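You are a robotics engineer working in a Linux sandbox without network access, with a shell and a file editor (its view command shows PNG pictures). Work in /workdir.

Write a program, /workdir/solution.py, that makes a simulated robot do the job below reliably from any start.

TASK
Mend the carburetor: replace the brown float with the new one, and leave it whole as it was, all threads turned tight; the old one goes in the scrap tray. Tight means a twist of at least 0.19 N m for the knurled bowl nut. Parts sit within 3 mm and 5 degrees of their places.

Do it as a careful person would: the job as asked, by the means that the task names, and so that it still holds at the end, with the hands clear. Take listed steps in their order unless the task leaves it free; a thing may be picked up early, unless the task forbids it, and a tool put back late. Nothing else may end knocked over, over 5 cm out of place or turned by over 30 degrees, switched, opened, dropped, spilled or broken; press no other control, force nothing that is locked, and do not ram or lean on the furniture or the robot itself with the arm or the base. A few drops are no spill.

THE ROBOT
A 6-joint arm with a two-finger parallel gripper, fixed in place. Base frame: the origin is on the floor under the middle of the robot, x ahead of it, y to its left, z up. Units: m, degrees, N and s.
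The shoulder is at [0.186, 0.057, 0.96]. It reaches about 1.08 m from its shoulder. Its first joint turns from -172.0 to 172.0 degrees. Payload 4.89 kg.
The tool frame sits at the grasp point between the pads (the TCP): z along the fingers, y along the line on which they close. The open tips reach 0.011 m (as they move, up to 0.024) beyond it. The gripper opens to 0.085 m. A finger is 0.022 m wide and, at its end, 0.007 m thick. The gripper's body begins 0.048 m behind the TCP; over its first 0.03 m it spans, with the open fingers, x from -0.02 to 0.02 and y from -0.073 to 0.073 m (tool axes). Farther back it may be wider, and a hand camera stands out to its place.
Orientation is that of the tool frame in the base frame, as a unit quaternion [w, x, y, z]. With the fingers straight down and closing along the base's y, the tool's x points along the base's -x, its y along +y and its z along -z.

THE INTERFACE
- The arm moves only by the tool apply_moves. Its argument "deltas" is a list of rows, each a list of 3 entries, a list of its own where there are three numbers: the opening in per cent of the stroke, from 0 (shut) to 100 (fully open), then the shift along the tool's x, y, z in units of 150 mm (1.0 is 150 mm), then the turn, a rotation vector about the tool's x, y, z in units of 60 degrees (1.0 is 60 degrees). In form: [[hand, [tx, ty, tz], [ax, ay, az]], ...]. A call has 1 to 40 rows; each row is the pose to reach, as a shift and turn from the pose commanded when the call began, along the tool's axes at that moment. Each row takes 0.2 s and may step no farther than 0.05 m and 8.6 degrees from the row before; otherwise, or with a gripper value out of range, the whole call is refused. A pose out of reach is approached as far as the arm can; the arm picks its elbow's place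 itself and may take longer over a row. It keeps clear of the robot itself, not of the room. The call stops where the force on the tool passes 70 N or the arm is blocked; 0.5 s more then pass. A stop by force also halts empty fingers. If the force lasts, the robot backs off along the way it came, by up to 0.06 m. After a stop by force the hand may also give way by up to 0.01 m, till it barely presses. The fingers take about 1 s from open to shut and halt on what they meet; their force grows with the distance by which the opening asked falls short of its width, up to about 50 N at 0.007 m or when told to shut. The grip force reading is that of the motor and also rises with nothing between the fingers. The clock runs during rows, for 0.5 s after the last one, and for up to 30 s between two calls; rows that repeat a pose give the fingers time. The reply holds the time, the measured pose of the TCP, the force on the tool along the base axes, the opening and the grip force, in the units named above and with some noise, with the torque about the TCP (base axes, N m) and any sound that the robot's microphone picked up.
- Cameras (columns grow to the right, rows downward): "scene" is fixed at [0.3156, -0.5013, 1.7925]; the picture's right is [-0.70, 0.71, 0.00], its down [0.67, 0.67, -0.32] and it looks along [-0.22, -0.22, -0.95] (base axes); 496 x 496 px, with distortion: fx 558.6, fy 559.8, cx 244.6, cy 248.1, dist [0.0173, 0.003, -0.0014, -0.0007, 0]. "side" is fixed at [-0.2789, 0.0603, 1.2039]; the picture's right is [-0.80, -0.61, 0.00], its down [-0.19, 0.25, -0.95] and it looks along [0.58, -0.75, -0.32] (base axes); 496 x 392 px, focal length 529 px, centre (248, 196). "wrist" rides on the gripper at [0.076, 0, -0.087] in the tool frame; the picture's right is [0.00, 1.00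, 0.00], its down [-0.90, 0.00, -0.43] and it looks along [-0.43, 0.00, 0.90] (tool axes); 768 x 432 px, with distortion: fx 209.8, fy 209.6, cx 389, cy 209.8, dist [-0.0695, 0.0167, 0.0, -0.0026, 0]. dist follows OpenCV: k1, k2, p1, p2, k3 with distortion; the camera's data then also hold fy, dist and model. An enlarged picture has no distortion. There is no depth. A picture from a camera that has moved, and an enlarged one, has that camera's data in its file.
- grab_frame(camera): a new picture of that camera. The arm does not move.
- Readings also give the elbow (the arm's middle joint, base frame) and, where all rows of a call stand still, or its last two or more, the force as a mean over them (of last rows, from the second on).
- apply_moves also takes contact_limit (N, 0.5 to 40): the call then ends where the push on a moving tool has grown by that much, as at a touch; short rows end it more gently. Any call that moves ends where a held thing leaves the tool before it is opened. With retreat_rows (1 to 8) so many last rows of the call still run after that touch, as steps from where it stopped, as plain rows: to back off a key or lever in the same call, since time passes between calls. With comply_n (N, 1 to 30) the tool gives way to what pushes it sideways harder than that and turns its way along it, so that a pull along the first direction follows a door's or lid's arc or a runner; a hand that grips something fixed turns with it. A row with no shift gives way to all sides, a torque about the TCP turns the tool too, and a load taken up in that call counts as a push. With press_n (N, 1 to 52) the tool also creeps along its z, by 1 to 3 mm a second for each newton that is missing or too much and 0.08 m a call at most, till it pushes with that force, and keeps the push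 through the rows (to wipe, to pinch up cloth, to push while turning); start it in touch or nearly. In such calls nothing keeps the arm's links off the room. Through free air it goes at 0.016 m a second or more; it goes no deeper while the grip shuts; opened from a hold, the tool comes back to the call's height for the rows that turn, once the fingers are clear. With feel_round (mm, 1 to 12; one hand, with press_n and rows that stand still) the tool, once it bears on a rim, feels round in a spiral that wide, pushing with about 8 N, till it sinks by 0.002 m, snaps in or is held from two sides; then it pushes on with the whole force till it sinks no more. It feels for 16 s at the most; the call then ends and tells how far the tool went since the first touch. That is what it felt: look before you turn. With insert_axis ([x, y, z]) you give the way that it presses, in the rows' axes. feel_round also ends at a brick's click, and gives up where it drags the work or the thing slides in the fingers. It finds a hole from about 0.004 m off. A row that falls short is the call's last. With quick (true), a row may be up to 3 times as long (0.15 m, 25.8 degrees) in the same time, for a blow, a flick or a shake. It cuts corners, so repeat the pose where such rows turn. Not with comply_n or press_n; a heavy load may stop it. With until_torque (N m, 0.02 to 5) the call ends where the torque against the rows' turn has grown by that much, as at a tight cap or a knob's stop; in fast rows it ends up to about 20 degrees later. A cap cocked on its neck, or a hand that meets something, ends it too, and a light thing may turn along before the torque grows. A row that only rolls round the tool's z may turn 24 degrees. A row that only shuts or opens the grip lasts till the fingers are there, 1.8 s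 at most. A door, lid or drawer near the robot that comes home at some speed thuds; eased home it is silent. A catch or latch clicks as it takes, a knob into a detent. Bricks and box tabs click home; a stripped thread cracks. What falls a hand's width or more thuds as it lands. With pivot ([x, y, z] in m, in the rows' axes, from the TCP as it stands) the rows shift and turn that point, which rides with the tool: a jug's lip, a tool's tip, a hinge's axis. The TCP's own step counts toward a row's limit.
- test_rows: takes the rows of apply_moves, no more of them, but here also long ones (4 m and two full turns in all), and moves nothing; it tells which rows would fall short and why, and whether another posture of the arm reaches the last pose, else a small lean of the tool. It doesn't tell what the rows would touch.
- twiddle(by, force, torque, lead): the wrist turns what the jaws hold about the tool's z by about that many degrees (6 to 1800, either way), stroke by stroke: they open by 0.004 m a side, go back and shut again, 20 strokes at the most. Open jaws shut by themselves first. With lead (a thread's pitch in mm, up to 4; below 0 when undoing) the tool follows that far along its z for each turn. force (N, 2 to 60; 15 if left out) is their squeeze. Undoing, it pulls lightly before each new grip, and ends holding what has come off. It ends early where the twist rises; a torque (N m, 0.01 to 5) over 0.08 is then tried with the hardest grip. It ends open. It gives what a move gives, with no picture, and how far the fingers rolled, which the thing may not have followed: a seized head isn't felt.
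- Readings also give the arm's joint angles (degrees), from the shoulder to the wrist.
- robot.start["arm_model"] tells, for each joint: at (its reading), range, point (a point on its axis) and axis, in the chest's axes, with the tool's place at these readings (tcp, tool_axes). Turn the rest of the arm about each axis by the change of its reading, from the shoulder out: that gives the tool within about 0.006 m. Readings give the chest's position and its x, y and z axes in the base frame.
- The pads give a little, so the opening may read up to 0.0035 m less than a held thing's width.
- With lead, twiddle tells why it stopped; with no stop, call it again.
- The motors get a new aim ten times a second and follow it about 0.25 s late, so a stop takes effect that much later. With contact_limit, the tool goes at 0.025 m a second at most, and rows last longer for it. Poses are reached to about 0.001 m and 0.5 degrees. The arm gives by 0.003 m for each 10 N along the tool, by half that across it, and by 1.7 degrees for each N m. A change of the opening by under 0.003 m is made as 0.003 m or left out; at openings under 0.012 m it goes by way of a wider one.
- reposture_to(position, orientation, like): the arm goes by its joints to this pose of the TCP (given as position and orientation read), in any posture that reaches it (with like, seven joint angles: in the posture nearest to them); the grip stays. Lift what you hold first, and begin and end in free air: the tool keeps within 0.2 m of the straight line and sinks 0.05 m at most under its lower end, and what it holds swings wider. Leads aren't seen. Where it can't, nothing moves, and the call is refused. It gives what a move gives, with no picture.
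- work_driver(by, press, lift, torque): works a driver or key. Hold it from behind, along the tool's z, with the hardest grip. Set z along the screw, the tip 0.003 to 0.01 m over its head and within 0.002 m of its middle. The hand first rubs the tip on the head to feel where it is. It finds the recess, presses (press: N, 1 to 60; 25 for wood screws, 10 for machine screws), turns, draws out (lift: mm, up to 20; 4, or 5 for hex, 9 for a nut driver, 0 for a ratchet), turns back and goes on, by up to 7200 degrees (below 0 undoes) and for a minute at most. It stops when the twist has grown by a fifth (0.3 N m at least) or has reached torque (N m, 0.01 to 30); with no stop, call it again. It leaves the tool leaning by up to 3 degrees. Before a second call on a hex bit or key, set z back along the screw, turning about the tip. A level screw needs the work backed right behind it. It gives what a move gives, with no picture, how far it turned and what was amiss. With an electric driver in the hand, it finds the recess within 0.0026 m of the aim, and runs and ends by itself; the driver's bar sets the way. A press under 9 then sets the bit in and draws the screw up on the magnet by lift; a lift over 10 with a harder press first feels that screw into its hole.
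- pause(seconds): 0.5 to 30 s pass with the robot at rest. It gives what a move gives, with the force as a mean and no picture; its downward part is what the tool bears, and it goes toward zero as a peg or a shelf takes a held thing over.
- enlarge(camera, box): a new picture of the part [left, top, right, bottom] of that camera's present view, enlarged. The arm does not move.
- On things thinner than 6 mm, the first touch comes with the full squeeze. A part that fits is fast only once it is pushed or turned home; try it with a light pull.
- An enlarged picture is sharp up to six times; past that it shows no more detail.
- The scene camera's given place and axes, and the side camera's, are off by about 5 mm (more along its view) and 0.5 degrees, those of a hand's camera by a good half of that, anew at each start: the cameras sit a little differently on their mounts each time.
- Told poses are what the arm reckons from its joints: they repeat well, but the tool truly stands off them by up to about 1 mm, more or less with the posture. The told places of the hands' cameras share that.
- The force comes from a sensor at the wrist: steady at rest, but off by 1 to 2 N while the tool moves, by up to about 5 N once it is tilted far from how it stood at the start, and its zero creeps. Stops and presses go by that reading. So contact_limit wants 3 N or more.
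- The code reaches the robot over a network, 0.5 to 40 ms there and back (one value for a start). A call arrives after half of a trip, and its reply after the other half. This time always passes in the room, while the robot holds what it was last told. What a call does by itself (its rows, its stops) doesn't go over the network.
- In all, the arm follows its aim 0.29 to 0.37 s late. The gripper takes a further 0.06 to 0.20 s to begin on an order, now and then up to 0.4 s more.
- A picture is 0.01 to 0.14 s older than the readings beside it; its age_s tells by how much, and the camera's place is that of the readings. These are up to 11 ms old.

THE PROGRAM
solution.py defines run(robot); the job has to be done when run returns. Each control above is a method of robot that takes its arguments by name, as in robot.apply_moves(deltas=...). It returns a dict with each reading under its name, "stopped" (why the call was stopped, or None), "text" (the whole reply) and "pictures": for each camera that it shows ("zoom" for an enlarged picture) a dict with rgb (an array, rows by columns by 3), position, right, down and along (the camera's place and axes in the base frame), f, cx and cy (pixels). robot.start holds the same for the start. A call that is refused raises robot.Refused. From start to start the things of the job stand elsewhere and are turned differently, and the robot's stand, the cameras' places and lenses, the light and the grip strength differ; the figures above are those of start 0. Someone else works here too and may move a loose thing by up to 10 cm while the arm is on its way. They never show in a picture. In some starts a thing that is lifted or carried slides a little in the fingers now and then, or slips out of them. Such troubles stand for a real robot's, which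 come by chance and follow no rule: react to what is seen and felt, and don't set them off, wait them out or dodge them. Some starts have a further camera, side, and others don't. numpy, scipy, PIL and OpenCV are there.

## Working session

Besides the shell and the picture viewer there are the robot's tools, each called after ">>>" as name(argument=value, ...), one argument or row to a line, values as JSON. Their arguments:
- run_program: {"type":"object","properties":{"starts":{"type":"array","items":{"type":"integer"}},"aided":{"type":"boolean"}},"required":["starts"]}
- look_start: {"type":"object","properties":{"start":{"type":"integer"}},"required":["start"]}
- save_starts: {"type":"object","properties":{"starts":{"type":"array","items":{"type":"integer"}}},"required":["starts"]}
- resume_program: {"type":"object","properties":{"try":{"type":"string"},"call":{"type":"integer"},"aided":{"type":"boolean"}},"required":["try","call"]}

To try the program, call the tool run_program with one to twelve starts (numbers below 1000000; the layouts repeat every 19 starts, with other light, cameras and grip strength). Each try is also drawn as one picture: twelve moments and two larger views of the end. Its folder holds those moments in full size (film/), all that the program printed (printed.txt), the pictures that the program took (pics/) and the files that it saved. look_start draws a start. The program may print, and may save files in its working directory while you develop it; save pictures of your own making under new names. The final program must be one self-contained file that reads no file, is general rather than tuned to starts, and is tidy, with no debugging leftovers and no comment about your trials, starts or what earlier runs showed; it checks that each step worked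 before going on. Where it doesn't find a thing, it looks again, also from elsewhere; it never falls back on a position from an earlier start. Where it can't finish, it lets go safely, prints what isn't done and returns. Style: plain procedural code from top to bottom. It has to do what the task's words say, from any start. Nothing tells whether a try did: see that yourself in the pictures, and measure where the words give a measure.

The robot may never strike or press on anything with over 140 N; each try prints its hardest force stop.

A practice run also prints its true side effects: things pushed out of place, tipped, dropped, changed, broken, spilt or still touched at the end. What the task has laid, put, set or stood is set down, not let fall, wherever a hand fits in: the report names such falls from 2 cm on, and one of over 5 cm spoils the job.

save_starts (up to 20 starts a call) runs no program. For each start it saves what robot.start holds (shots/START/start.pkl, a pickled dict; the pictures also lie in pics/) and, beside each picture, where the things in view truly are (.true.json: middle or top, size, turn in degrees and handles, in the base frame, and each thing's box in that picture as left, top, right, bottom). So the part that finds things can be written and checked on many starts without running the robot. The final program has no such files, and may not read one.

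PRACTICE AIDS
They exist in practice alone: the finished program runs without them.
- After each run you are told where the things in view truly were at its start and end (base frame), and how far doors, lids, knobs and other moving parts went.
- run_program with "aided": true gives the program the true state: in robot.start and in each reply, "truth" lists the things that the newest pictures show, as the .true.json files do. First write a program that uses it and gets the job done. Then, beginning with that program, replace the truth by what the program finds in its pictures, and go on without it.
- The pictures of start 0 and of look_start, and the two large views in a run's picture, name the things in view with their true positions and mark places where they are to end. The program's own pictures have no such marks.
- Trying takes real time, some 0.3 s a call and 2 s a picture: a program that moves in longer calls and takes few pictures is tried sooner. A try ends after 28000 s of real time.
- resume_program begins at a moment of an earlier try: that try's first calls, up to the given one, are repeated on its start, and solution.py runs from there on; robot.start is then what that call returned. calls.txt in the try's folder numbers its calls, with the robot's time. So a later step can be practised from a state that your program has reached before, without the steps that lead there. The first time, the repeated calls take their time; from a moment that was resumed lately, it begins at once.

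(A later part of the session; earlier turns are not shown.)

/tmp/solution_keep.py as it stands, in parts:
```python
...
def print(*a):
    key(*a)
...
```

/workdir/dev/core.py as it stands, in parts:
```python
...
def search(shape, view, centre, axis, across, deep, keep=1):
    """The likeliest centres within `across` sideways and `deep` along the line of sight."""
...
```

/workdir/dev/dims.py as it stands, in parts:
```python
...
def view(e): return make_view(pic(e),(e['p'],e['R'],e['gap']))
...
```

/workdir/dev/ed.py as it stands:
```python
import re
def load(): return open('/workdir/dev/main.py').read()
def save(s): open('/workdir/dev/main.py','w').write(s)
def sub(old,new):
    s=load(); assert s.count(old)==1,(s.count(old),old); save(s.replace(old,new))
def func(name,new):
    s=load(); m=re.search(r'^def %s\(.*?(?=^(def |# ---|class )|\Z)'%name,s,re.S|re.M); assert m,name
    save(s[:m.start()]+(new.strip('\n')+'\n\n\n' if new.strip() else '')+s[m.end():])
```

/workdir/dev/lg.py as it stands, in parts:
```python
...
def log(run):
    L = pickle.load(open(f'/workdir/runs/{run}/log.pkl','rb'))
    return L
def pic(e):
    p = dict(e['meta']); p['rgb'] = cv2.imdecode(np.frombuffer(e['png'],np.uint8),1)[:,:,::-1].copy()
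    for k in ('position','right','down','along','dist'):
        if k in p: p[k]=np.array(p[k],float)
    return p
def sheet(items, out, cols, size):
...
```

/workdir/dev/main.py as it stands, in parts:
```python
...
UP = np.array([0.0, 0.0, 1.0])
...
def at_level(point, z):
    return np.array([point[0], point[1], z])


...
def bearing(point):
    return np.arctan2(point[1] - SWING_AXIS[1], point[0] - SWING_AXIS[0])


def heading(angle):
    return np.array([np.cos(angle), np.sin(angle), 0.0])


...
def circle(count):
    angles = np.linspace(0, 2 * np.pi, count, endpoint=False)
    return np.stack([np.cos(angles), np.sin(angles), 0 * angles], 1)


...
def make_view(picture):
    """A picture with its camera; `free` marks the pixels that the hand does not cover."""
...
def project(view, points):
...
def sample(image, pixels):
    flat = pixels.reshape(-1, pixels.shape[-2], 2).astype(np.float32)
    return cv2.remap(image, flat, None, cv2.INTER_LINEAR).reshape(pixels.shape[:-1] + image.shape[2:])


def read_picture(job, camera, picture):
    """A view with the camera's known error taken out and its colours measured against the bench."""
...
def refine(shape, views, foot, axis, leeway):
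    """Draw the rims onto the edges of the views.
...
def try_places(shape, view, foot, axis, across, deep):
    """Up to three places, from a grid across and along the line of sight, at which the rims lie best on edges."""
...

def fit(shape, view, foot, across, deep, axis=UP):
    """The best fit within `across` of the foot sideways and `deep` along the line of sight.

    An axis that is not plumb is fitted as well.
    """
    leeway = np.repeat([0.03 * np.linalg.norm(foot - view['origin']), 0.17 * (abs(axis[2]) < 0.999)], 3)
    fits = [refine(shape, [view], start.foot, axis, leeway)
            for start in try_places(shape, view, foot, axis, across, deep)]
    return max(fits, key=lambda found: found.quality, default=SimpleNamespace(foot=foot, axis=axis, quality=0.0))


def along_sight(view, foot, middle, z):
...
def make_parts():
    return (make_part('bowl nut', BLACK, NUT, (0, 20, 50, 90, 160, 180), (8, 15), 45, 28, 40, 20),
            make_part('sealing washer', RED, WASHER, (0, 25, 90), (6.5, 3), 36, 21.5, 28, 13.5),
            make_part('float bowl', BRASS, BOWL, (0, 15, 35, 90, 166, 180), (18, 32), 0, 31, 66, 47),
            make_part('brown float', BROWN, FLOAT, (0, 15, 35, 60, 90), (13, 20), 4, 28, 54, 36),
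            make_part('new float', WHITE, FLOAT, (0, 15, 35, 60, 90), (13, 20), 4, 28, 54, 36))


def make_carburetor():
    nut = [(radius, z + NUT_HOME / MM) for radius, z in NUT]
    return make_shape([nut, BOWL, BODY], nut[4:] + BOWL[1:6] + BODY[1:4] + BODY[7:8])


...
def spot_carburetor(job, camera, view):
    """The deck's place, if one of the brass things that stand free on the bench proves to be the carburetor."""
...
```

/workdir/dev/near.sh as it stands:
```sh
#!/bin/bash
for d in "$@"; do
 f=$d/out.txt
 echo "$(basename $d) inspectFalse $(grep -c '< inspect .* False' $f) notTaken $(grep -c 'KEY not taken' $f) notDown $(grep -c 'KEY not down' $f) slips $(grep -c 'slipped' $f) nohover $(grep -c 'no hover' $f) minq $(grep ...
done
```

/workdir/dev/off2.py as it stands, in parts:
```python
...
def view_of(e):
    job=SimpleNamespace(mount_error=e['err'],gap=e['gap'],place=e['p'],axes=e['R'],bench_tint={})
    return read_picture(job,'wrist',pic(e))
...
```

```bash
cd /workdir; python - <<'E'
import sys; sys.path.insert(0,'dev')
from ed import *
func('fit','''def fit(shape, view, foot, across, deep, axis=UP):
    """The best fit within `across` of the foot sideways and `deep` along the line of sight.

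    A wide search is followed by a narrow one. An axis that is not plumb is fitted as well.
    """
    leeway = np.repeat([0.03 * np.linalg.norm(foot - view['origin']), 0.17 * (abs(axis[2]) < 0.999)], 3)
    fits = [refine(shape, [view], start.foot, axis, leeway)
            for start in try_places(shape, view, foot, axis, across, deep)]
    best = max(fits, key=lambda found: found.quality, default=SimpleNamespace(foot=foot, axis=axis, quality=0.0))
    return fit(shape, view, best.foot, 0.005, deep / 3, axis) if across > 0.009 else best
''')
E
cat > /tmp/d.py <<'E'
import sys, glob, os, time; sys.path.insert(0,'/workdir/dev')
from lg import log, pic, sheet
from main import *
shape=make_carburetor(); nut=make_parts()[0]
for d in sorted(glob.glob('/workdir/runs/02[1267]_*')):
    run=os.path.basename(d); L=log(run)
    deck=[at_level(t['centre'],0.808) for e in L for t in e['truth'] or [] if t['name']=='knurled bowl nut']
    if not deck or 'find_carb' not in L[0]['tag']: continue
    deck=deck[0]
    es=[e for e in L if 'find_carb' in e['tag']]
    class Rb:
        k=0
        def enlarge(self,camera,box):
            self.k+=1
            if self.k>=len(es): raise KeyError
            return {'pictures':{'zoom':pic(es[self.k])}}
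    e=es[0]
    job=SimpleNamespace(robot=Rb(),mount_error=e['err'],gap=e['gap'],place=e['p'],axes=e['R'],bench_tint={},carburetor=shape,nut=nut,lenses={'scene':make_view(pic(e))})
    import main; Q=[]; 
    if not hasattr(main,'_f'): main._f=main.fit
    def spy(*a):
        r=main._f(*a); Q.append('%.2f'%r.quality); return r
    main.fit=spy
    v=read_picture(job,'scene',pic(e))
    try: r=spot_carburetor(job,'scene',v)
    except KeyError: r=None
    print(run,len(es),Q[1::2],r is not None and ((r-deck)*1000).round(0),flush=True)
E
python /tmp/d.py
```

```text
021_start0 2 ['0.77'] [-3.  5. -5.]
021_start11 2 ['0.77'] [ 3.  3. -2.]
021_start2 2 ['0.74'] [-2. 11. -5.]
021_start4 2 ['0.79'] [ 3.  2. -7.]
021_start5 2 ['0.79'] [ 2. -4.  7.]
021_start7 2 ['0.59'] [-8. -2.  4.]
022_start1 2 ['0.75'] [-7.  4.  0.]
022_start10 2 ['0.69'] [ 2. 18. -3.]
022_start12 2 ['0.80'] [-6. -5.  9.]
022_start13 2 ['0.72'] [-7. -0.  5.]
022_start14 2 ['0.64'] [ -0. -10.  -2.]
022_start15 2 ['0.81'] [-6.  2.  8.]
022_start16 2 ['0.72'] [ 6. -2. -6.]
022_start17 2 ['0.63'] [10. -6.  3.]
022_start3 2 ['0.77'] [ 4. -1.  3.]
022_start6 2 ['0.75'] [ 5.  8. -3.]
022_start8 2 ['0.69'] [-11.  -6.  12.]
022_start9 2 ['0.74'] [0. 7. 4.]
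026_start21 2 ['0.72'] [ 4. -4. -6.]
026_start22 2 ['0.73'] [ 7. -0. -1.]
026_start23 2 ['0.75'] [ 1.  2. -3.]
026_start24 2 ['0.69'] [-1. -4.  3.]
026_start25 2 ['0.78'] [5. 4. 1.]
026_start26 2 ['0.73'] [  2. -10.  -0.]
026_start27 2 ['0.77'] [-9. -1. 10.]
026_start28 2 ['0.80'] [-6. -4.  3.]
026_start29 2 ['0.78'] [-6.  4.  4.]
026_start30 2 ['0.67'] [ 7. -5. -3.]
026_start31 2 ['0.72'] [ 5. -5. -5.]
026_start32 2 ['0.73'] [-9.  5. 16.]
027_start33 2 ['0.76'] [ 1. 10.  9.]
027_start34 2 ['0.55'] [-16.  16.  -2.]
027_start35 2 ['0.63'] [ 2. 15. -2.]
027_start36 2 ['0.78'] [ 9.  1. -2.]
027_start37 2 ['0.71'] [2. 7. 4.]
027_start38 2 ['0.72'] [ -2. -19.  -8.]
027_start39 2 ['0.79'] [ -1.   2. -15.]
027_start40 2 ['0.61'] [10.  1. -2.]
027_start43 2 ['0.68'] [ 0.  1. -1.]
027_start44 2 ['0.79'] [  2. -10. -10.]
027_start45 3 ['0.14', '0.68'] [ 2. -3.  1.]
027_start47 2 ['0.80'] [-2. -0.  5.]
```

```bash
cd /workdir; cat dev/main.py dev/wrap.py > solution.py; cp dev/main.py dev/main_v5.py
```

```text
(no output)
```

>>> run_program(
  starts=[48,49,50,51,52,53,54,55,56,57,58,59],
  aided=true,
)

```text
start 48: the program ran to its end; ended at 705 s after 285 calls; force stops 0; side effects: none; picture: runs/028_start48/film.png
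truly, at the start (base frame, m): new float middle [0.7, 0.0, 0.75], turned -46.0 degrees; float bowl middle [0.875, -0.12, 0.826], turned -90.0 degrees; knurled bowl nut middle [0.875, -0.12, 0.854], turned -90.0 degrees; scrap tray top [0.875, 0.14, 0.744], turned -90.0 degrees
truly, at the end (base frame, m): new float middle [0.875, -0.119, 0.822], turned -54.0 degrees; float bowl middle [0.874, -0.12, 0.826], turned -90.0 degrees; red sealing washer middle [0.874, -0.12, 0.845], turned -88.0 degrees; knurled bowl nut middle [0.875, -0.12, 0.854], turned -142.0 degrees; brown float middle [0.875, 0.138, 0.754], turned -72.0 degrees; scrap tray top [0.875, 0.14, 0.744], turned -90.0 degrees; carburetor parts board middle [0.865, -0.315, 0.752], turned -90.0 degrees; scrap tray middle [0.875, 0.14, 0.755], turned -90.0 degrees; carburetor leaflet middle [1.153, -0.184, 0.873], turned -104.0 degrees
280: The carburetor is mended.
calls 285 tests 36 pics 80 clock 705.4 real 832 cpu 36 nut yaw -142.0

start 49: the program ran to its end; ended at 706 s after 284 calls; force stops 0; side effects: none; picture: runs/028_start49/film.png
truly, at the start (base frame, m): new float middle [0.934, 0.009, 0.75], turned 177.0 degrees; float bowl middle [0.875, -0.12, 0.826], turned -90.0 degrees; knurled bowl nut middle [0.875, -0.12, 0.854], turned -90.0 degrees; scrap tray top [0.875, 0.14, 0.744], turned -90.0 degrees
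truly, at the end (base frame, m): new float middle [0.875, -0.12, 0.822], turned 167.0 degrees; float bowl middle [0.875, -0.12, 0.826], turned -89.0 degrees; red sealing washer middle [0.875, -0.12, 0.845], turned -86.0 degrees; knurled bowl nut middle [0.875, -0.12, 0.854], turned -137.0 degrees; brown float middle [0.875, 0.138, 0.754], turned -72.0 degrees; scrap tray top [0.875, 0.14, 0.744], turned -90.0 degrees; carburetor parts board middle [0.865, -0.315, 0.752], turned -90.0 degrees; scrap tray middle [0.875, 0.14, 0.755], turned -90.0 degrees
279: The carburetor is mended.
calls 284 tests 36 pics 80 clock 705.7 real 833 cpu 35 nut yaw -137.0

start 50: the program ran to its end; ended at 691 s after 284 calls; force stops 0; side effects: none; picture: runs/028_start50/film.png
truly, at the start (base frame, m): new float middle [0.797, 0.079, 0.75], turned 134.0 degrees; float bowl middle [0.775, -0.07, 0.826], turned -90.0 degrees; knurled bowl nut middle [0.775, -0.07, 0.854], turned -90.0 degrees; scrap tray top [0.775, 0.19, 0.744], turned -90.0 degrees; blue-topped workpiece middle [0.34, -0.325, 0.75], turned 180.0 degrees; short parallel middle [0.365, -0.42, 0.748], turned 180.0 degrees; short parallel middle [0.315, -0.42, 0.748], turned 180.0 degrees; strap clamp middle [0.343, -0.495, 0.745], turned 180.0 degrees; strap clamp middle [0.343, -0.543, 0.745], turned 180.0 degrees; tall step block middle [0.385, -0.595, 0.762], turned 180.0 degrees; tall step block middle [0.305, -0.595, 0.762], turned 180.0 degrees
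truly, at the end (base frame, m): new float middle [0.774, -0.07, 0.822], turned 62.0 degrees; float bowl middle [0.775, -0.07, 0.826], turned -91.0 degrees; red sealing washer middle [0.775, -0.07, 0.845], turned -90.0 degrees; knurled bowl nut middle [0.775, -0.07, 0.854], turned -136.0 degrees; brown float middle [0.775, 0.188, 0.754], turned -70.0 degrees; scrap tray top [0.775, 0.19, 0.744], turned -90.0 degrees; carburetor parts board middle [0.765, -0.265, 0.752], turned -90.0 degrees; scrap tray middle [0.775, 0.19, 0.755], turned -90.0 degrees; carburetor leaflet middle [1.016, -0.095, 0.873], turned -85.0 degrees
279: The carburetor is mended.
calls 284 tests 36 pics 80 clock 690.9 real 833 cpu 36 nut yaw -136.0

start 51: the program ran to its end; ended at 711 s after 280 calls; force stops 0; side effects: none; picture: runs/028_start51/film.png
truly, at the start (base frame, m): new float middle [0.703, 0.015, 0.75], turned -138.0 degrees; float bowl middle [0.825, -0.17, 0.826], turned -90.0 degrees; knurled bowl nut middle [0.825, -0.17, 0.854], turned -90.0 degrees; scrap tray top [0.825, 0.09, 0.744], turned -90.0 degrees
truly, at the end (base frame, m): new float middle [0.824, -0.17, 0.822], turned -152.0 degrees; float bowl middle [0.825, -0.17, 0.826], turned -91.0 degrees; red sealing washer middle [0.825, -0.17, 0.845], turned -84.0 degrees; knurled bowl nut middle [0.825, -0.17, 0.854], turned -135.0 degrees; brown float middle [0.825, 0.091, 0.754], turned -70.0 degrees; scrap tray top [0.825, 0.09, 0.744], turned -90.0 degrees; carburetor parts board middle [0.815, -0.365, 0.752], turned -90.0 degrees; scrap tray middle [0.825, 0.09, 0.755], turned -90.0 degrees
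275: The carburetor is mended.
calls 280 tests 36 pics 80 clock 711.1 real 847 cpu 39 nut yaw -135.0

start 52: the program ran to its end; ended at 683 s after 309 calls; force stops 0; side effects: none; picture: runs/028_start52/film.png
truly, at the start (base frame, m): new float middle [0.124, -0.948, 0.75], turned 90.0 degrees; float bowl middle [-0.02, -0.875, 0.826], turned -180.0 degrees; knurled bowl nut middle [-0.02, -0.875, 0.854], turned -180.0 degrees; scrap tray top [0.24, -0.875, 0.744], turned 180.0 degrees; carburetor parts board middle [-0.215, -0.865, 0.752], turned -180.0 degrees
truly, at the end (base frame, m): new float middle [-0.02, -0.875, 0.822], turned 81.0 degrees; float bowl middle [-0.019, -0.875, 0.826], turned -179.0 degrees; red sealing washer middle [-0.02, -0.876, 0.845], turned -179.0 degrees; knurled bowl nut middle [-0.02, -0.875, 0.854], turned 134.0 degrees; brown float middle [0.241, -0.875, 0.754], turned -163.0 degrees; scrap tray top [0.24, -0.875, 0.744], turned 180.0 degrees; carburetor parts board middle [-0.215, -0.865, 0.752], turned -180.0 degrees; scrap tray middle [0.24, -0.875, 0.755], turned 180.0 degrees; carburetor leaflet middle [-0.013, -1.117, 0.873], turned -176.0 degrees
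236: measure off sealing washer [-0.1, 1.5, 2.8] q 0.89 tilt 0 head 0 true ([-20.0, -876.0, 845.0], 0, True)
304: The carburetor is mended.
calls 309 tests 61 pics 80 clock 682.7 real 852 cpu 35 nut yaw 134.0

start 53: the program ran to its end; ended at 682 s after 280 calls; force stops 0; side effects: none; picture: runs/028_start53/film.png
truly, at the start (base frame, m): new float middle [0.698, -0.113, 0.75], turned 98.0 degrees; float bowl middle [0.825, -0.17, 0.826], turned -90.0 degrees; red sealing washer middle [0.825, -0.17, 0.845], turned -90.0 degrees; knurled bowl nut middle [0.825, -0.17, 0.854], turned -90.0 degrees; scrap tray top [0.762, 0.022, 0.744], turned 65.0 degrees; tall flange nut middle [0.781, 0.323, 0.754], turned -90.0 degrees; tall flange nut middle [0.781, 0.379, 0.754], turned -90.0 degrees; tall flange nut middle [0.781, 0.267, 0.754], turned -90.0 degrees; tall flange nut middle [0.781, 0.211, 0.754], turned -90.0 degrees; joint parts board middle [0.815, 0.295, 0.747], turned -90.0 degrees; bearing cup middle [0.847, 0.323, 0.761], turned -90.0 degrees; bearing cup middle [0.847, 0.379, 0.761], turned -90.0 degrees; bearing cup middle [0.847, 0.267, 0.761], turned -90.0 degrees
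truly, at the end (base frame, m): new float middle [0.825, -0.17, 0.822], turned 95.0 degrees; float bowl middle [0.825, -0.171, 0.826], turned -91.0 degrees; red sealing washer middle [0.825, -0.171, 0.845], turned -82.0 degrees; knurled bowl nut middle [0.825, -0.17, 0.854], turned -137.0 degrees; brown float middle [0.762, 0.022, 0.754], turned -76.0 degrees; scrap tray top [0.762, 0.022, 0.744], turned 65.0 degrees; scrap tray middle [0.762, 0.022, 0.755], turned 65.0 degrees; carburetor parts board middle [0.815, -0.365, 0.752], turned -90.0 degrees
275: The carburetor is mended.
calls 280 tests 36 pics 80 clock 682.3 real 828 cpu 34 nut yaw -137.0

start 54: the program ran to its end; ended at 712 s after 306 calls; force stops 0; side effects: none; picture: runs/028_start54/film.png
truly, at the start (base frame, m): new float middle [0.716, -0.087, 0.75], turned 142.0 degrees; float bowl middle [0.825, -0.17, 0.826], turned -90.0 degrees; knurled bowl nut middle [0.825, -0.17, 0.854], turned -90.0 degrees; scrap tray top [0.825, 0.09, 0.744], turned -90.0 degrees; blue-topped workpiece middle [0.39, -0.425, 0.75], turned 180.0 degrees; short parallel middle [0.365, -0.52, 0.748], turned 180.0 degrees; short parallel middle [0.415, -0.52, 0.748], turned 180.0 degrees; strap clamp middle [0.393, -0.595, 0.745], turned 180.0 degrees; strap clamp middle [0.393, -0.643, 0.745], turned 180.0 degrees
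truly, at the end (base frame, m): new float middle [0.825, -0.17, 0.822], turned 137.0 degrees; float bowl middle [0.825, -0.17, 0.826], turned -91.0 degrees; red sealing washer middle [0.825, -0.17, 0.845], turned -85.0 degrees; knurled bowl nut middle [0.825, -0.17, 0.854], turned -175.0 degrees; brown float middle [0.826, 0.091, 0.754], turned -70.0 degrees; scrap tray top [0.825, 0.09, 0.744], turned -90.0 degrees; carburetor parts board middle [0.815, -0.365, 0.752], turned -90.0 degrees; scrap tray middle [0.825, 0.09, 0.755], turned -90.0 degrees; carburetor leaflet middle [1.11, -0.21, 0.873], turned -78.0 degrees
225: The bowl nut slipped out of the fingers.
226: no hover
301: The carburetor is mended.
calls 306 tests 40 pics 87 clock 712.2 real 890 cpu 40 nut yaw -175.0

start 55: the program ran to its end; ended at 689 s after 287 calls; force stops 0; side effects: none; picture: runs/028_start55/film.png
truly, at the start (base frame, m): new float middle [0.835, 0.029, 0.75], turned 64.0 degrees; float bowl middle [0.875, -0.12, 0.826], turned -90.0 degrees; knurled bowl nut middle [0.875, -0.12, 0.854], turned -90.0 degrees; scrap tray top [0.875, 0.14, 0.744], turned -90.0 degrees; blue-topped workpiece middle [0.44, -0.375, 0.75], turned 180.0 degrees; short parallel middle [0.415, -0.47, 0.748], turned 180.0 degrees; short parallel middle [0.465, -0.47, 0.748], turned 180.0 degrees
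truly, at the end (base frame, m): new float middle [0.875, -0.12, 0.822], turned 8.0 degrees; float bowl middle [0.875, -0.12, 0.826], turned -88.0 degrees; red sealing washer middle [0.875, -0.12, 0.845], turned -87.0 degrees; knurled bowl nut middle [0.875, -0.12, 0.854], turned -142.0 degrees; brown float middle [0.875, 0.138, 0.754], turned -72.0 degrees; scrap tray top [0.875, 0.14, 0.744], turned -90.0 degrees; carburetor parts board middle [0.865, -0.315, 0.752], turned -90.0 degrees; scrap tray middle [0.875, 0.14, 0.755], turned -90.0 degrees; carburetor leaflet middle [1.141, -0.134, 0.873], turned -74.0 degrees
282: The carburetor is mended.
calls 287 tests 36 pics 80 clock 689.4 real 830 cpu 34 nut yaw -142.0

start 56: the program ran to its end; ended at 678 s after 274 calls; force stops 0; side effects: none; picture: runs/028_start56/film.png
truly, at the start (base frame, m): new float middle [0.861, 0.04, 0.75], turned 153.0 degrees; float bowl middle [0.875, -0.07, 0.826], turned -90.0 degrees; knurled bowl nut middle [0.875, -0.07, 0.854], turned -90.0 degrees; scrap tray top [0.758, 0.082, 0.744], turned -97.0 degrees; scrap tray middle [0.758, 0.082, 0.755], turned -97.0 degrees
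truly, at the end (base frame, m): new float middle [0.875, -0.07, 0.822], turned -170.0 degrees; float bowl middle [0.876, -0.07, 0.826], turned -89.0 degrees; red sealing washer middle [0.875, -0.07, 0.845], turned -88.0 degrees; knurled bowl nut middle [0.875, -0.07, 0.854], turned -137.0 degrees; brown float middle [0.758, 0.08, 0.754], turned -79.0 degrees; scrap tray top [0.758, 0.082, 0.744], turned -97.0 degrees; scrap tray middle [0.758, 0.082, 0.755], turned -97.0 degrees; carburetor parts board middle [0.865, -0.265, 0.752], turned -90.0 degrees
269: The carburetor is mended.
calls 274 tests 36 pics 80 clock 677.9 real 823 cpu 35 nut yaw -137.0

start 57: the program ran to its end; ended at 356 s after 186 calls; force stops 0; side effects: none; picture: runs/028_start57/film.png
truly, at the start (base frame, m): new float middle [0.015, -0.598, 0.75], turned 4.0 degrees; float bowl middle [-0.02, -0.725, 0.826], turned -180.0 degrees; red sealing washer middle [-0.02, -0.725, 0.845], turned -180.0 degrees; knurled bowl nut middle [-0.02, -0.725, 0.854], turned -180.0 degrees; scrap tray top [0.142, -0.739, 0.744], turned 57.0 degrees
truly, at the end (base frame, m): new float middle [0.015, -0.598, 0.75], turned 4.0 degrees; float bowl middle [-0.02, -0.725, 0.826], turned -180.0 degrees; red sealing washer middle [-0.02, -0.725, 0.845], turned -180.0 degrees; knurled bowl nut middle [-0.06, -0.152, 0.053], turned -9.0 degrees; scrap tray top [0.142, -0.739, 0.744], turned 57.0 degrees; scrap tray middle [0.142, -0.739, 0.755], turned 57.0 degrees; tall flange nut middle [0.361, -0.681, 0.754], turned -180.0 degrees; bearing cup middle [0.361, -0.747, 0.761], turned -180.0 degrees; carburetor parts board middle [-0.215, -0.715, 0.752], turned -180.0 degrees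; tall flange nut middle [0.417, -0.681, 0.754], turned -180.0 degrees; bearing cup middle [0.417, -0.747, 0.761], turned -180.0 degrees; carburetor leaflet middle [0.116, -1.034, 0.873], turned 165.0 degrees
60: The bowl nut slipped out of the fingers.
61: pause heard: thud
61: no hover
179: Stopped: the bowl nut was not found. Not done: open the carburetor, scrap the brown float, fit the new float, close the carburetor, tighten the bowl nut.
calls 186 tests 63 pics 69 clock 355.6 real 568 cpu 57 nut yaw -9.0

start 58: the program ran to its end; ended at 724 s after 350 calls; force stops 0; side effects: none; picture: runs/028_start58/film.png
truly, at the start (base frame, m): new float middle [0.998, -0.123, 0.75], turned 71.0 degrees; float bowl middle [0.925, -0.07, 0.826], turned -90.0 degrees; knurled bowl nut middle [0.925, -0.07, 0.854], turned -90.0 degrees; scrap tray top [0.807, -0.032, 0.744], turned 122.0 degrees; scrap tray middle [0.807, -0.032, 0.755], turned 122.0 degrees; blue-topped workpiece middle [0.49, -0.325, 0.75], turned 180.0 degrees
truly, at the end (base frame, m): new float middle [0.925, -0.07, 0.822], turned 74.0 degrees; float bowl middle [0.926, -0.07, 0.826], turned -86.0 degrees; red sealing washer middle [0.925, -0.07, 0.845], turned -57.0 degrees; knurled bowl nut middle [0.925, -0.07, 0.854], turned -139.0 degrees; brown float middle [0.805, -0.035, 0.754], turned -88.0 degrees; scrap tray top [0.807, -0.032, 0.744], turned 122.0 degrees; scrap tray middle [0.807, -0.032, 0.755], turned 122.0 degrees; carburetor parts board middle [0.915, -0.265, 0.752], turned -90.0 degrees; carburetor leaflet middle [1.174, -0.123, 0.873], turned -81.0 degrees
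101: The float bowl slipped out of the fingers.
102: not down None high None [-0.3 -1.5  2.3]
219: not taken float bowl 0.0664
345: The carburetor is mended.
calls 350 tests 86 pics 86 clock 723.7 real 918 cpu 41 nut yaw -139.0

start 59: the program ran to its end; ended at 716 s after 298 calls; force stops 0; side effects: none; picture: runs/028_start59/film.png
truly, at the start (base frame, m): new float middle [0.9, -0.073, 0.75], turned 72.0 degrees; float bowl middle [0.875, -0.22, 0.826], turned -90.0 degrees; knurled bowl nut middle [0.875, -0.22, 0.854], turned -90.0 degrees; scrap tray top [0.754, -0.083, 0.744], turned 31.0 degrees; scrap tray middle [0.754, -0.083, 0.755], turned 31.0 degrees
truly, at the end (base frame, m): new float middle [0.875, -0.22, 0.822], turned 61.0 degrees; float bowl middle [0.875, -0.22, 0.826], turned -95.0 degrees; red sealing washer middle [0.875, -0.22, 0.845], turned -91.0 degrees; knurled bowl nut middle [0.875, -0.22, 0.854], turned -140.0 degrees; brown float middle [0.752, -0.082, 0.754], turned -112.0 degrees; scrap tray top [0.754, -0.083, 0.744], turned 31.0 degrees; scrap tray middle [0.754, -0.083, 0.755], turned 31.0 degrees; carburetor parts board middle [0.865, -0.415, 0.752], turned -90.0 degrees; carburetor leaflet middle [1.146, -0.266, 0.873], turned -99.0 degrees
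172: not taken float bowl 0.066
293: The carburetor is mended.
calls 298 tests 39 pics 86 clock 715.6 real 853 cpu 40 nut yaw -140.0
```

```bash
cd /workdir; dev/near.sh runs/028_*; grep -n "slipped" runs/028_start57/out.txt; sed -n 88,135p runs/028_start57/out.txt | cut -c1-330; sed -n 55,64p runs/028_start57/calls.txt | cut -c1-1500
```

```text
028_start48 inspectFalse 0 notTaken 0 notDown 0 slips 0 nohover 0 minq 0.71 calibq 0.78 0.78 0.76 0.76 0.83 0.83 0.83 0.83 0.76 0.76 0.83 0.83 0.86 0.86  last [285 705.4]
028_start49 inspectFalse 0 notTaken 0 notDown 0 slips 0 nohover 0 minq 0.73 calibq 0.49 0.49 0.79 0.79 0.85 0.85 0.85 0.85 0.87 0.87 0.85 0.85 0.85 0.85  last [284 705.7]
028_start50 inspectFalse 0 notTaken 0 notDown 0 slips 0 nohover 0 minq 0.74 calibq 0.76 0.76 0.79 0.79 0.84 0.84 0.87 0.87 0.85 0.85 0.86 0.86 0.85 0.85  last [284 690.9]
028_start51 inspectFalse 0 notTaken 0 notDown 0 slips 0 nohover 0 minq 0.67 calibq 0.66 0.66 0.81 0.81 0.86 0.86 0.87 0.87 0.86 0.86 0.86 0.86 0.85 0.85  last [280 711.1]
028_start52 inspectFalse 0 notTaken 0 notDown 0 slips 0 nohover 0 minq 0.72 calibq 0.69 0.69 0.81 0.81 0.84 0.84 0.87 0.87 0.87 0.87 0.85 0.85 0.87 0.87  last [309 682.7]
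028_start53 inspectFalse 0 notTaken 0 notDown 0 slips 0 nohover 0 minq 0.76 calibq 0.57 0.57 0.81 0.81 0.85 0.85 0.86 0.86 0.86 0.86 0.85 0.85 0.86 0.86  last [280 682.3]
028_start54 inspectFalse 1 notTaken 0 notDown 0 slips 1 nohover 1 minq 0.74 calibq 0.72 0.72 0.79 0.79 0.85 0.85 0.87 0.87 0.86 0.86 0.86 0.86 0.87 0.87  last [306 712.2]
028_start55 inspectFalse 0 notTaken 0 notDown 0 slips 0 nohover 0 minq 0.73 calibq 0.76 0.76 0.79 0.79 0.85 0.85 0.86 0.86 0.87 0.87 0.85 0.85 0.86 0.86  last [287 689.4]
028_start56 inspectFalse 0 notTaken 0 notDown 0 slips 0 nohover 0 minq 0.75 calibq 0.69 0.69 0.80 0.80 0.84 0.84 0.85 0.85 0.85 0.85 0.85 0.85 0.86 0.86  last [274 677.9]
028_start57 inspectFalse 20 notTaken 0 notDown 0 slips 1 nohover 1 minq 0.87 calibq 0.73 0.73 0.73 0.73 0.80 0.80 0.85 0.85 0.81 0.81 0.80 0.80 0.81 0.81  last [186 355.6]
028_start58 inspectFalse 1 notTaken 1 notDown 1 slips 1 nohover 0 minq 0.74 calibq 0.76 0.76 0.79 0.79 0.84 0.84 0.88 0.88 0.86 0.86 0.85 0.85 0.86 0.86  last [350 723.7]
028_start59 inspectFalse 1 notTaken 1 notDown 0 slips 0 nohover 0 minq 0.70 calibq 0.76 0.76 0.77 0.77 0.83 0.83 0.83 0.83 0.85 0.85 0.85 0.85 0.86 0.86  last [298 715.6]
118:[60 243.8]       KEY The bowl nut slipped out of the fingers.
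[43 182.4]         fit q 0.92 [-19.4, -724.5, 851.6]
[43 182.4]         > accept bowl nut
[43 182.4]         < accept bowl nut True q 0.92 tilt 0 head 0 true ([-20.0, -725.0, 859.0], 0, True) place [-19.6, -724.3, 851.9] free-place [0.1, -0.3, -0.3] ERR [0.4, 0.7, 0.4]
[43 182.4]       < measure bowl nut  
[44 183.7]       apply_moves {'contact_limit': 6} 2 position: [-0.0192, -0.7242, 0.8802]; wrist_force: [1.1, -0.4, 0.1]; moment: [0.06, 0.13, 0.0]; finger_gap: 0.0408; gripper_force: 0.0
[45 235.3]       twiddle {'by': -800, 'lead': -1, 'force': 30, 'torque': 1} 0 position: [-0.0208, -0.725, 0.8874]; wrist_force: [0.4, -0.3, 0.1]; moment: [0.02, 0.06, -0.02]; finger_gap: 0.024; gripper_force: 44.7; fingers rolled: -680.0; strokes: 5; stopped: it has come off its thread and is still held
[45 235.3]     < unscrew  
[46 236.3]     apply_moves {} 2 position: [-0.0208, -0.725, 0.8874]; wrist_force: [0.3, -0.3, 0.1]; mean force: [0.4, -0.33, 0.15]; moment: [0.04, 0.05, -0.02]; finger_gap: 0.024; gripper_force: 23.8
[46 236.3]     > measure bowl nut
[47 236.3]       enlarge wrist pic 17
[47 236.3]       fit q 0.87 [-19.3, -723.7, 858.6]
[47 236.3]       > accept bowl nut
[47 236.3]       < accept bowl nut True q 0.87 tilt 0 head 0 true ([-20.0, -725.0, 865.0], 0, True) place [-19.6, -724.3, 859.3] free-place [0.3, 0.6, -0.8] ERR [0.4, 0.7, 1.8]
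[47 236.3]     < measure bowl nut  
[48 237.4]     apply_moves {} 2 position: [-0.0208, -0.725, 0.8994]; wrist_force: [0.4, -0.5, -0.6]; moment: [0.05, 0.07, -0.03]; finger_gap: 0.024; gripper_force: 23.8
[49 241.8]     apply_moves {} 19 position: [-0.0209, -0.7251, 0.8999]; wrist_force: [0.2, -0.6, -0.5]; moment: [0.08, 0.04, 0.0]; finger_gap: 0.024; gripper_force: 23.3
[49 241.8]   < take bowl nut True bowl nut q 0.87 offset [-1.5, -0.4, 28.0] HELDERR ([-0.5, -0.4, 1.3], 0)
[49 241.8]   > park
[49 241.8]     > hover
[50 241.8]       test_rows would fall short: row 6, 7, 8, 9, 10, 11, 12 (row 6: the arm would meet the robot's body; short by 0.016 m and 0.0 degrees; no clear posture reaches t
[51 241.8]       test_rows would fall short: row 8, 9, 10, 11, 12, 13, 14 (row 8: the arm would meet the robot's body; short by 0.017 m and 0.0 degrees; no clear posture reaches
[52 241.8]       test_rows would fall short: row 8, 9, 10, 11, 12, 13, 14 (row 8: the arm would meet the robot's body; short by 0.003 m and 0.0 degrees; no clear posture reaches
[53 241.8]       test_rows would fall short: row 5, 6, 7, 8, 9, 10, 11, 12, 13, 14 (row 5: the arm would meet the robot's body; short by 0.009 m and 0.0 degrees; no clear postur
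[54 241.8]       test_rows would fall short: row 8, 9, 10, 11, 12, 13, 14, 15, 16, 17 (row 8: the arm would meet the robot's body; short by 0.015 m and 0.0 degrees; no clear pos
[55 241.8]       test_rows would fall short: row 8, 9, 10, 11, 12, 13, 14, 15, 16 (row 8: the arm would meet the robot's body; short by 0.017 m and 2.0 degrees; no clear posture
[56 241.8]       test_rows would fall short: row 6, 7, 8, 9, 10, 11, 12, 13, 14 (row 6: the arm would meet the robot's body; short by 0.004 m and 0.0 degrees; no clear posture r
[57 241.8]       test_rows would fall short: row 7, 8, 9, 10, 11, 12, 13, 14, 15, 16, 17 (row 7: the arm would meet the robot's body; short by 0.017 m and 0.0 degrees; no clear 
[58 241.8]       test_rows would fall short: row 9, 10, 11, 12, 13, 14, 15, 16 (row 9: the arm would meet the robot's body; short by 0.021 m and 2.0 degrees; no clear posture re
[59 241.8]       test_rows every row is in reach
[60 243.8]       apply_moves {} 11 position: [0.0351, -0.6689, 0.8607]; wrist_force: [0.7, -0.6, -0.6]; moment: [0.06, 0.07, -0.02]; finger_gap: 0.018; gripper_force: 0.1; stopped in row 5: the held thing left the tool; the commanded pose is now the measured one
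[60 243.8]       KEY The bowl nut slipped out of the fingers.
[61 246.3]       pause {'seconds': 2} 0 position: [0.035, -0.6689, 0.8608]; wrist_force: [-0.3, -1.2, -0.2]; mean force: [-0.08, -1.11, -0.14]; moment: [0.15, -0.05, -0.01]; finger_gap: 0.0212; gripper_force: 0.0; heard: thud
[61 246.3]       KEY pause heard: thud
[61 246.3]     KEY no hover
[61 246.3]     < hover  
[61 246.3]     > check_hold
[61 246.3]     < check_hold False 
[61 246.3]   < park False 
[61 246.3]   > find bowl nut
[62 247.6]     apply_moves {} 3 position: [0.0352, -0.6688, 0.9103]; wrist_force: [0.7, 0.0, -0.7]; moment: [-0.03, 0.08, -0.01]; finger_gap: 0.0212; gripper_force: 0.1
[63 249.0]     apply_moves {} 2 position: [0.0352, -0.6688, 0.9104]; wrist_force: [0.7, 0.0, -0.7]; mean force: [0.83, 0.09, -0.73]; moment: [-0.01, 0.08, -0.02]; finger_gap: 0.04; gripper_force: 0.0
[63 249.0]     > inspect bowl nut
[63 249.0]       > hover
[64 249.0]         test_rows every row is in reach
[65 250.7]         apply_moves {} 5 position: [0.0352, -0.6688, 0.9104]; wrist_force: [0.7, 0.2, 0.0]; moment: [-0.03, 0.1, -0.01]; finger_gap: 0.04; gripper_force: 0.1
[65 250.7]       < hover  lean 0 then 0 yaw -30 cost 0.6 point [35.1, -668.9, 747.8]
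[66 250.7]       grab_frame wrist pic 18
[67 250.7]       enlarge wrist pic 19
55 242.2 s test_rows
56 242.3 s test_rows
57 242.3 s test_rows
58 242.3 s test_rows
59 242.3 s test_rows
60 243.8 s apply_moves
61 246.3 s pause
62 247.6 s apply_moves
63 249.0 s apply_moves
64 249.2 s test_rows
```

View /workdir/runs/028_start57/film.png

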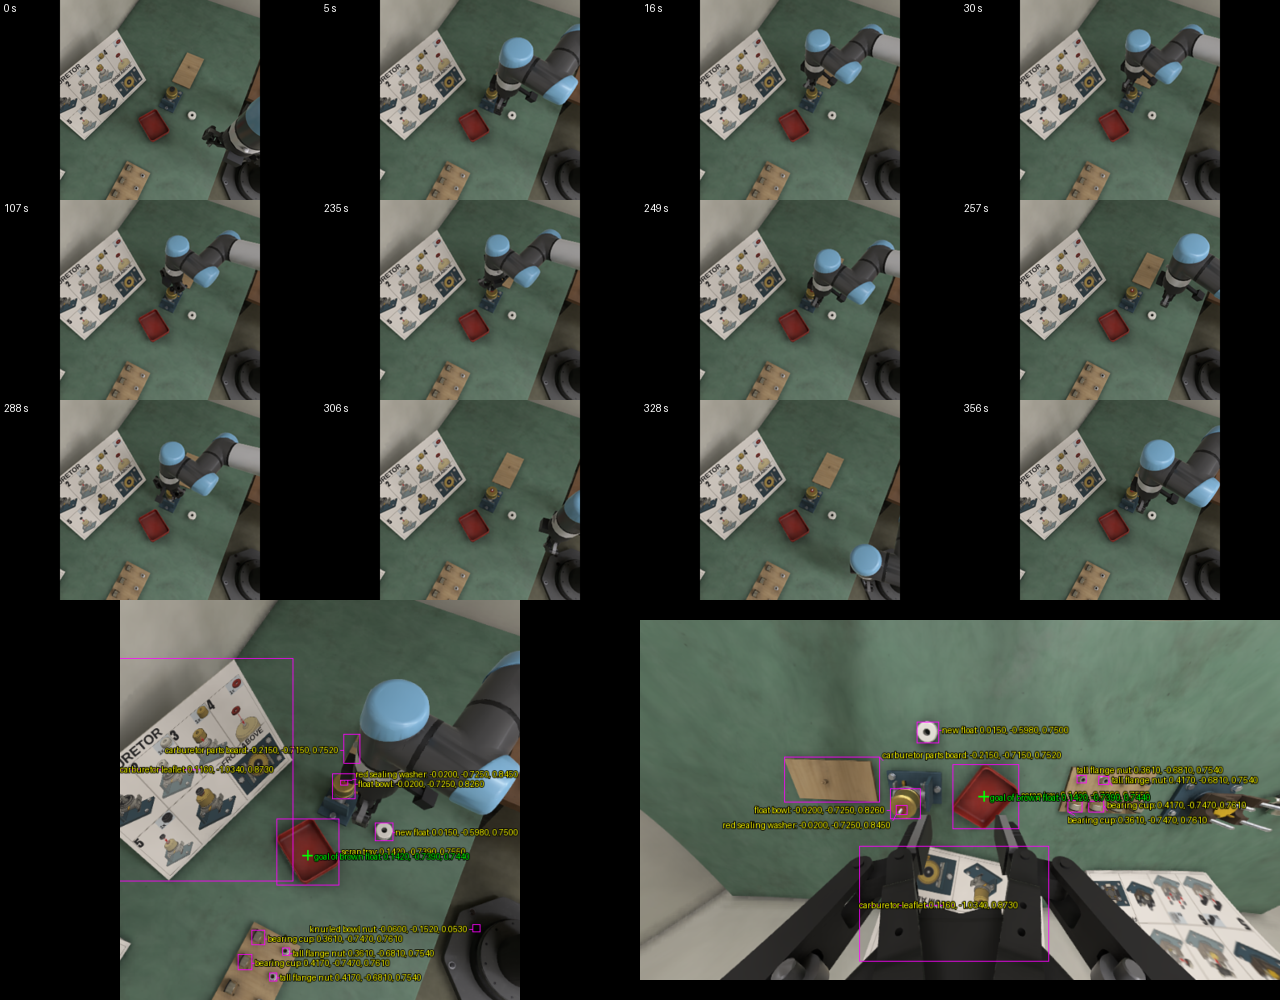

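```bash
cd /workdir; cat dev/h3.py | head -70; cat > /tmp/e.py <<'E'
import glob,re,os,numpy as np
for d in sorted(glob.glob('/workdir/runs/*')):
    f=d+'/out.txt'
    if not os.path.exists(f): continue
    L=open(f).read().split('\n')
    deck=[l for l in L if '< calibrate' in l]
    if not deck: continue
    m=re.search(r'deck \[(.*?)\]',deck[0]); 
    if not m: continue
    deck=np.array(eval(m[1]))
    out=np.array([deck[0]-60,deck[1]]); out/=np.linalg.norm(out); left=np.array([-out[1],out[0]])
    for i,l in enumerate(L):
        if 'bowl nut slipped' in l:
            k=max(j for j in range(i) if 'position:' in L[j]); p=np.array(eval(re.search(r'position: (\[.*?\])',L[k])[1]))*1000
            real='left the tool' in L[k]
            nxt=[x for x in L[i:] if '< accept bowl nut True' in x]
            e=nxt and re.search(r'true \((\[.*?\]), (\d+)',nxt[0])
            q=np.array(eval(e[1])) if e else None
            loc=lambda v:'(out %4.0f left %4.0f z %3.0f)'%((v-deck)[:2]@out,(v-deck)[:2]@left,v[2]-740)
            print(os.path.basename(d),'real' if real else 'emul',loc(p),'->',loc(q)+' tilt '+e[2]+' ran %.0f'%np.linalg.norm((q-p)[:2]) if e else 'LOST')
E
python /tmp/e.py
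```

```text
# ================================================================ practice harness: let go during carries
RNG = {}
_follow, _transfer = follow, transfer
def transfer(job, part, put, is_there):
    RNG.setdefault('rng', np.random.default_rng(int(abs(job.deck[0]) * 1e7)))
    RNG['due'] = RNG['rng'].choice(['lift', 'way', 'way', 'way'])
    n = CTX['n']; RNG['what'] = None
    _transfer(job, part, put, is_there)
    if RNG['what']: key('recovered', part.name, 'in', CTX['n'] - n, 'calls')
def follow(job, poses, touch=None):
    rng = RNG.get('rng'); far = apart(poses[-1][0], job.aim_place) > 0.03; up = poses[-1][0][2] - job.aim_place[2] > 0.02
    if not job.held or touch or not RNG.get('due') or not (far or up and RNG['due'] == 'lift'):
        return _follow(job, poses, touch)
    RNG['due'] = None; part = job.held.part; squeeze = job.opening
    changes, rows = changes_along(job, poses), []
    for start, end in zip(changes, changes[1:]):
        count = max(np.linalg.norm((end - start)[:3]) / 0.035, np.linalg.norm((end - start)[3:]) / 8)
        rows += [make_row(job, change) for change in np.linspace(start, end, int(min(count, 38)) + 2)[1:]]
    k = int(rng.integers(0, len(rows))) if far else len(rows) - 1
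    rows = (rows + rows[-1:] * 3)[:k + 3][:40]
    for row in rows[k:]: row[0] = 100 * (job.gap + 0.006) / STROKE
    note(job, job.robot.apply_moves(deltas=rows)); trust_readings(job)
    at = mm(job.place - job.deck)
    lose(job)
    if 'truth' in job.robot.start:
        look(job, 'scene'); look(job, 'wrist')
        t = TRUE[NAMES.get(part.name, part.name)]
        key('dropped', part.name, 'row', k, 'from', at, 'to', mm(np.array(t['centre']) - job.deck), 'tilt', t['tilt'], 'fresh', t['n'] >= CTX['n'] - 1)
    RNG['what'] = part.name
    return False
016_start16 real (out  -51 left  -49 z 170) -> LOST
017_start10 real (out  -37 left   -5 z 159) -> LOST
017_start15 real (out -108 left  -51 z  72) -> LOST
020_start7 real (out -113 left  -18 z  77) -> (out -123 left  -28 z   7) tilt 0 ran 14
021_start0 emul (out -133 left  109 z  72) -> (out -108 left   90 z   7) tilt 0 ran 31
021_start0 emul (out    0 left    0 z 159) -> LOST
021_start11 emul (out -119 left  -18 z  70) -> (out  -93 left  -13 z   7) tilt 0 ran 26
021_start11 emul (out  -94 left  -14 z  71) -> (out  -92 left  -14 z   7) tilt 0 ran 2
021_start2 emul (out  -58 left  -15 z 132) -> (out  -98 left  -14 z   7) tilt 180 ran 40
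021_start2 emul (out  -50 left  -12 z 135) -> (out  -84 left  -19 z   7) tilt 0 ran 35
021_start4 emul (out -117 left  -28 z  71) -> (out  -87 left  -21 z   7) tilt 0 ran 31
021_start5 emul (out -117 left  -25 z  71) -> (out  -95 left  -21 z   7) tilt 0 ran 22
021_start7 emul (out -119 left  -13 z  71) -> (out  -94 left  -10 z   7) tilt 0 ran 25
021_start7 emul (out  -38 left   -4 z 159) -> (out  -90 left  -16 z  13) tilt 90 ran 53
022_start1 emul (out  -33 left  127 z  70) -> (out  -22 left   93 z   7) tilt 0 ran 36
022_start10 real (out    0 left    1 z 160) -> (out   -0 left    0 z 120) tilt 0 ran 0
022_start10 emul (out -118 left  -18 z  72) -> (out -109 left  -21 z   7) tilt 0 ran 10
022_start12 emul (out  -51 left   -5 z 134) -> (out  -91 left  -77 z   7) tilt 0 ran 82
022_start12 emul (out  -15 left  -13 z 158) -> (out  -51 left  -42 z   7) tilt 0 ran 47
022_start13 emul (out -101 left  -22 z  72) -> (out  -56 left  -13 z   7) tilt 0 ran 45
022_start13 emul (out  -57 left  -13 z 106) -> (out  -58 left    4 z  13) tilt 90 ran 17
022_start14 emul (out  -60 left   -6 z 132) -> (out   -0 left   -0 z 120) tilt 0 ran 60
022_start14 emul (out    0 left   -1 z 158) -> LOST
022_start15 emul (out  -83 left  -56 z  76) -> (out  -47 left  -18 z  12) tilt 156 ran 52
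022_start16 emul (out -117 left  -30 z  71) -> (out  -92 left  -21 z   7) tilt 0 ran 26
022_start17 emul (out -118 left  -18 z  70) -> (out  -90 left  -14 z   7) tilt 0 ran 28
022_start3 emul (out -119 left  -11 z  72) -> (out  -72 left   -6 z   7) tilt 0 ran 48
022_start3 emul (out  -72 left   -4 z  79) -> (out  -71 left   -4 z   7) tilt 0 ran 1
022_start6 emul (out  -52 left   -5 z 136) -> (out  -66 left   76 z   7) tilt 180 ran 82
022_start8 emul (out  -95 left  -88 z  70) -> (out  -90 left  -85 z   7) tilt 0 ran 5
022_start9 emul (out -119 left  -11 z  70) -> (out  -89 left   -8 z   7) tilt 0 ran 30
022_start9 emul (out  -89 left   -8 z  71) -> (out  -89 left   -8 z   7) tilt 0 ran 1
026_start21 emul (out  -49 left  -13 z 146) -> (out -1585 left 1113 z -728) tilt 59 ran 1905
026_start22 emul (out -103 left  -11 z  72) -> (out  -62 left   -6 z   7) tilt 0 ran 41
026_start22 emul (out   -2 left   -0 z 159) -> (out -205 left   -6 z   7) tilt 180 ran 203
026_start23 emul (out -117 left  -27 z  71) -> (out  -70 left  -17 z   7) tilt 0 ran 48
026_start23 emul (out  -69 left  -17 z  94) -> (out  -68 left  -17 z   7) tilt 0 ran 0
026_start24 emul (out  -84 left  -19 z  89) -> LOST
026_start25 emul (out -120 left  -12 z  71) -> (out  -97 left  -10 z   7) tilt 0 ran 24
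026_start25 emul (out   -0 left    0 z 158) -> (out -189 left  -45 z   7) tilt 180 ran 194
026_start26 emul (out  -99 left  -10 z  75) -> (out  -56 left   -7 z   7) tilt 0 ran 44
026_start26 emul (out  -55 left   -7 z 112) -> (out  -58 left   36 z   7) tilt 180 ran 43
026_start27 emul (out  -92 left  -86 z  71) -> (out  -72 left  -70 z   7) tilt 0 ran 26
026_start27 emul (out  -44 left  -42 z 131) -> (out  -71 left  -69 z   7) tilt 0 ran 39
026_start28 emul (out  -80 left   -7 z 104) -> LOST
026_start29 emul (out  -85 left  -13 z  86) -> (out  -56 left   -0 z   7) tilt 180 ran 32
026_start29 real (out  -69 left    2 z 104) -> (out  -55 left    3 z   7) tilt 180 ran 14
026_start29 real (out -111 left  -23 z  71) -> (out -290 left -119 z  13) tilt 90 ran 203
026_start29 emul (out  -31 left  131 z  70) -> (out  -31 left  131 z   7) tilt 0 ran 0
026_start30 emul (out  -98 left  -15 z  77) -> (out  -54 left   -8 z   7) tilt 0 ran 44
026_start30 emul (out   -1 left    1 z 159) -> (out  -73 left   10 z   7) tilt 180 ran 73
026_start31 emul (out  -79 left   -8 z 104) -> (out -169 left  439 z  13) tilt 90 ran 456
026_start32 emul (out  -97 left  -22 z  76) -> (out -268 left   41 z   7) tilt 180 ran 182
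026_start32 real (out  -51 left   75 z  68) -> (out  -40 left   94 z  13) tilt 90 ran 22
026_start32 real (out -118 left  -41 z  69) -> (out -143 left  -57 z   7) tilt 180 ran 30
026_start32 emul (out -112 left   38 z  72) -> (out -112 left   38 z   7) tilt 0 ran 1
027_start33 real (out -118 left  -11 z  72) -> (out  -83 left   -9 z   7) tilt 180 ran 36
027_start33 real (out -121 left    4 z  73) -> (out -104 left   34 z   7) tilt 0 ran 34
028_start54 real (out  -31 left   -7 z 159) -> (out  -66 left  -16 z   7) tilt 0 ran 37
028_start57 real (out  -61 left   48 z 121) -> LOST
```

```bash
cd /workdir; cat > /tmp/f.py <<'E'
import sys, glob, os; sys.path.insert(0,'/workdir/dev')
from lg import log, pic, sheet
from main import *
from off2 import view_of
items=[]
runs=[f'028_start{s}' for s in range(48,60)]+[f'027_start{s}' for s in (40,43,44,45,47)]+['026_start22','026_start23','026_start27']
for run in runs:
    L=log(run)
    deck=[at_level(t['centre'],0.808) for e in L for t in e['truth'] or [] if t['name']=='knurled bowl nut'][0]
    e=[e for e in L if 'approach' in e['tag'] and 'dist' in e['meta']][0]; v=view_of(e)
    out=heading(bearing(deck)); left=np.cross(UP,out)
    y,x=(np.mgrid[:280,:280]-140)*0.002
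    P=at_level(deck,0.74)-y[...,None]*out-x[...,None]*left
    im=sample(v['rgb'],project(v,P)).copy(); 
    for r in (0.05,0.1,0.15): cv2.circle(im,(140,140),int(r/0.002),(255,255,0),1)
    items.append((im,run))
sheet(items,'/tmp/m1.png',5,280)
E
python /tmp/f.py
```

```text
(no output)
```

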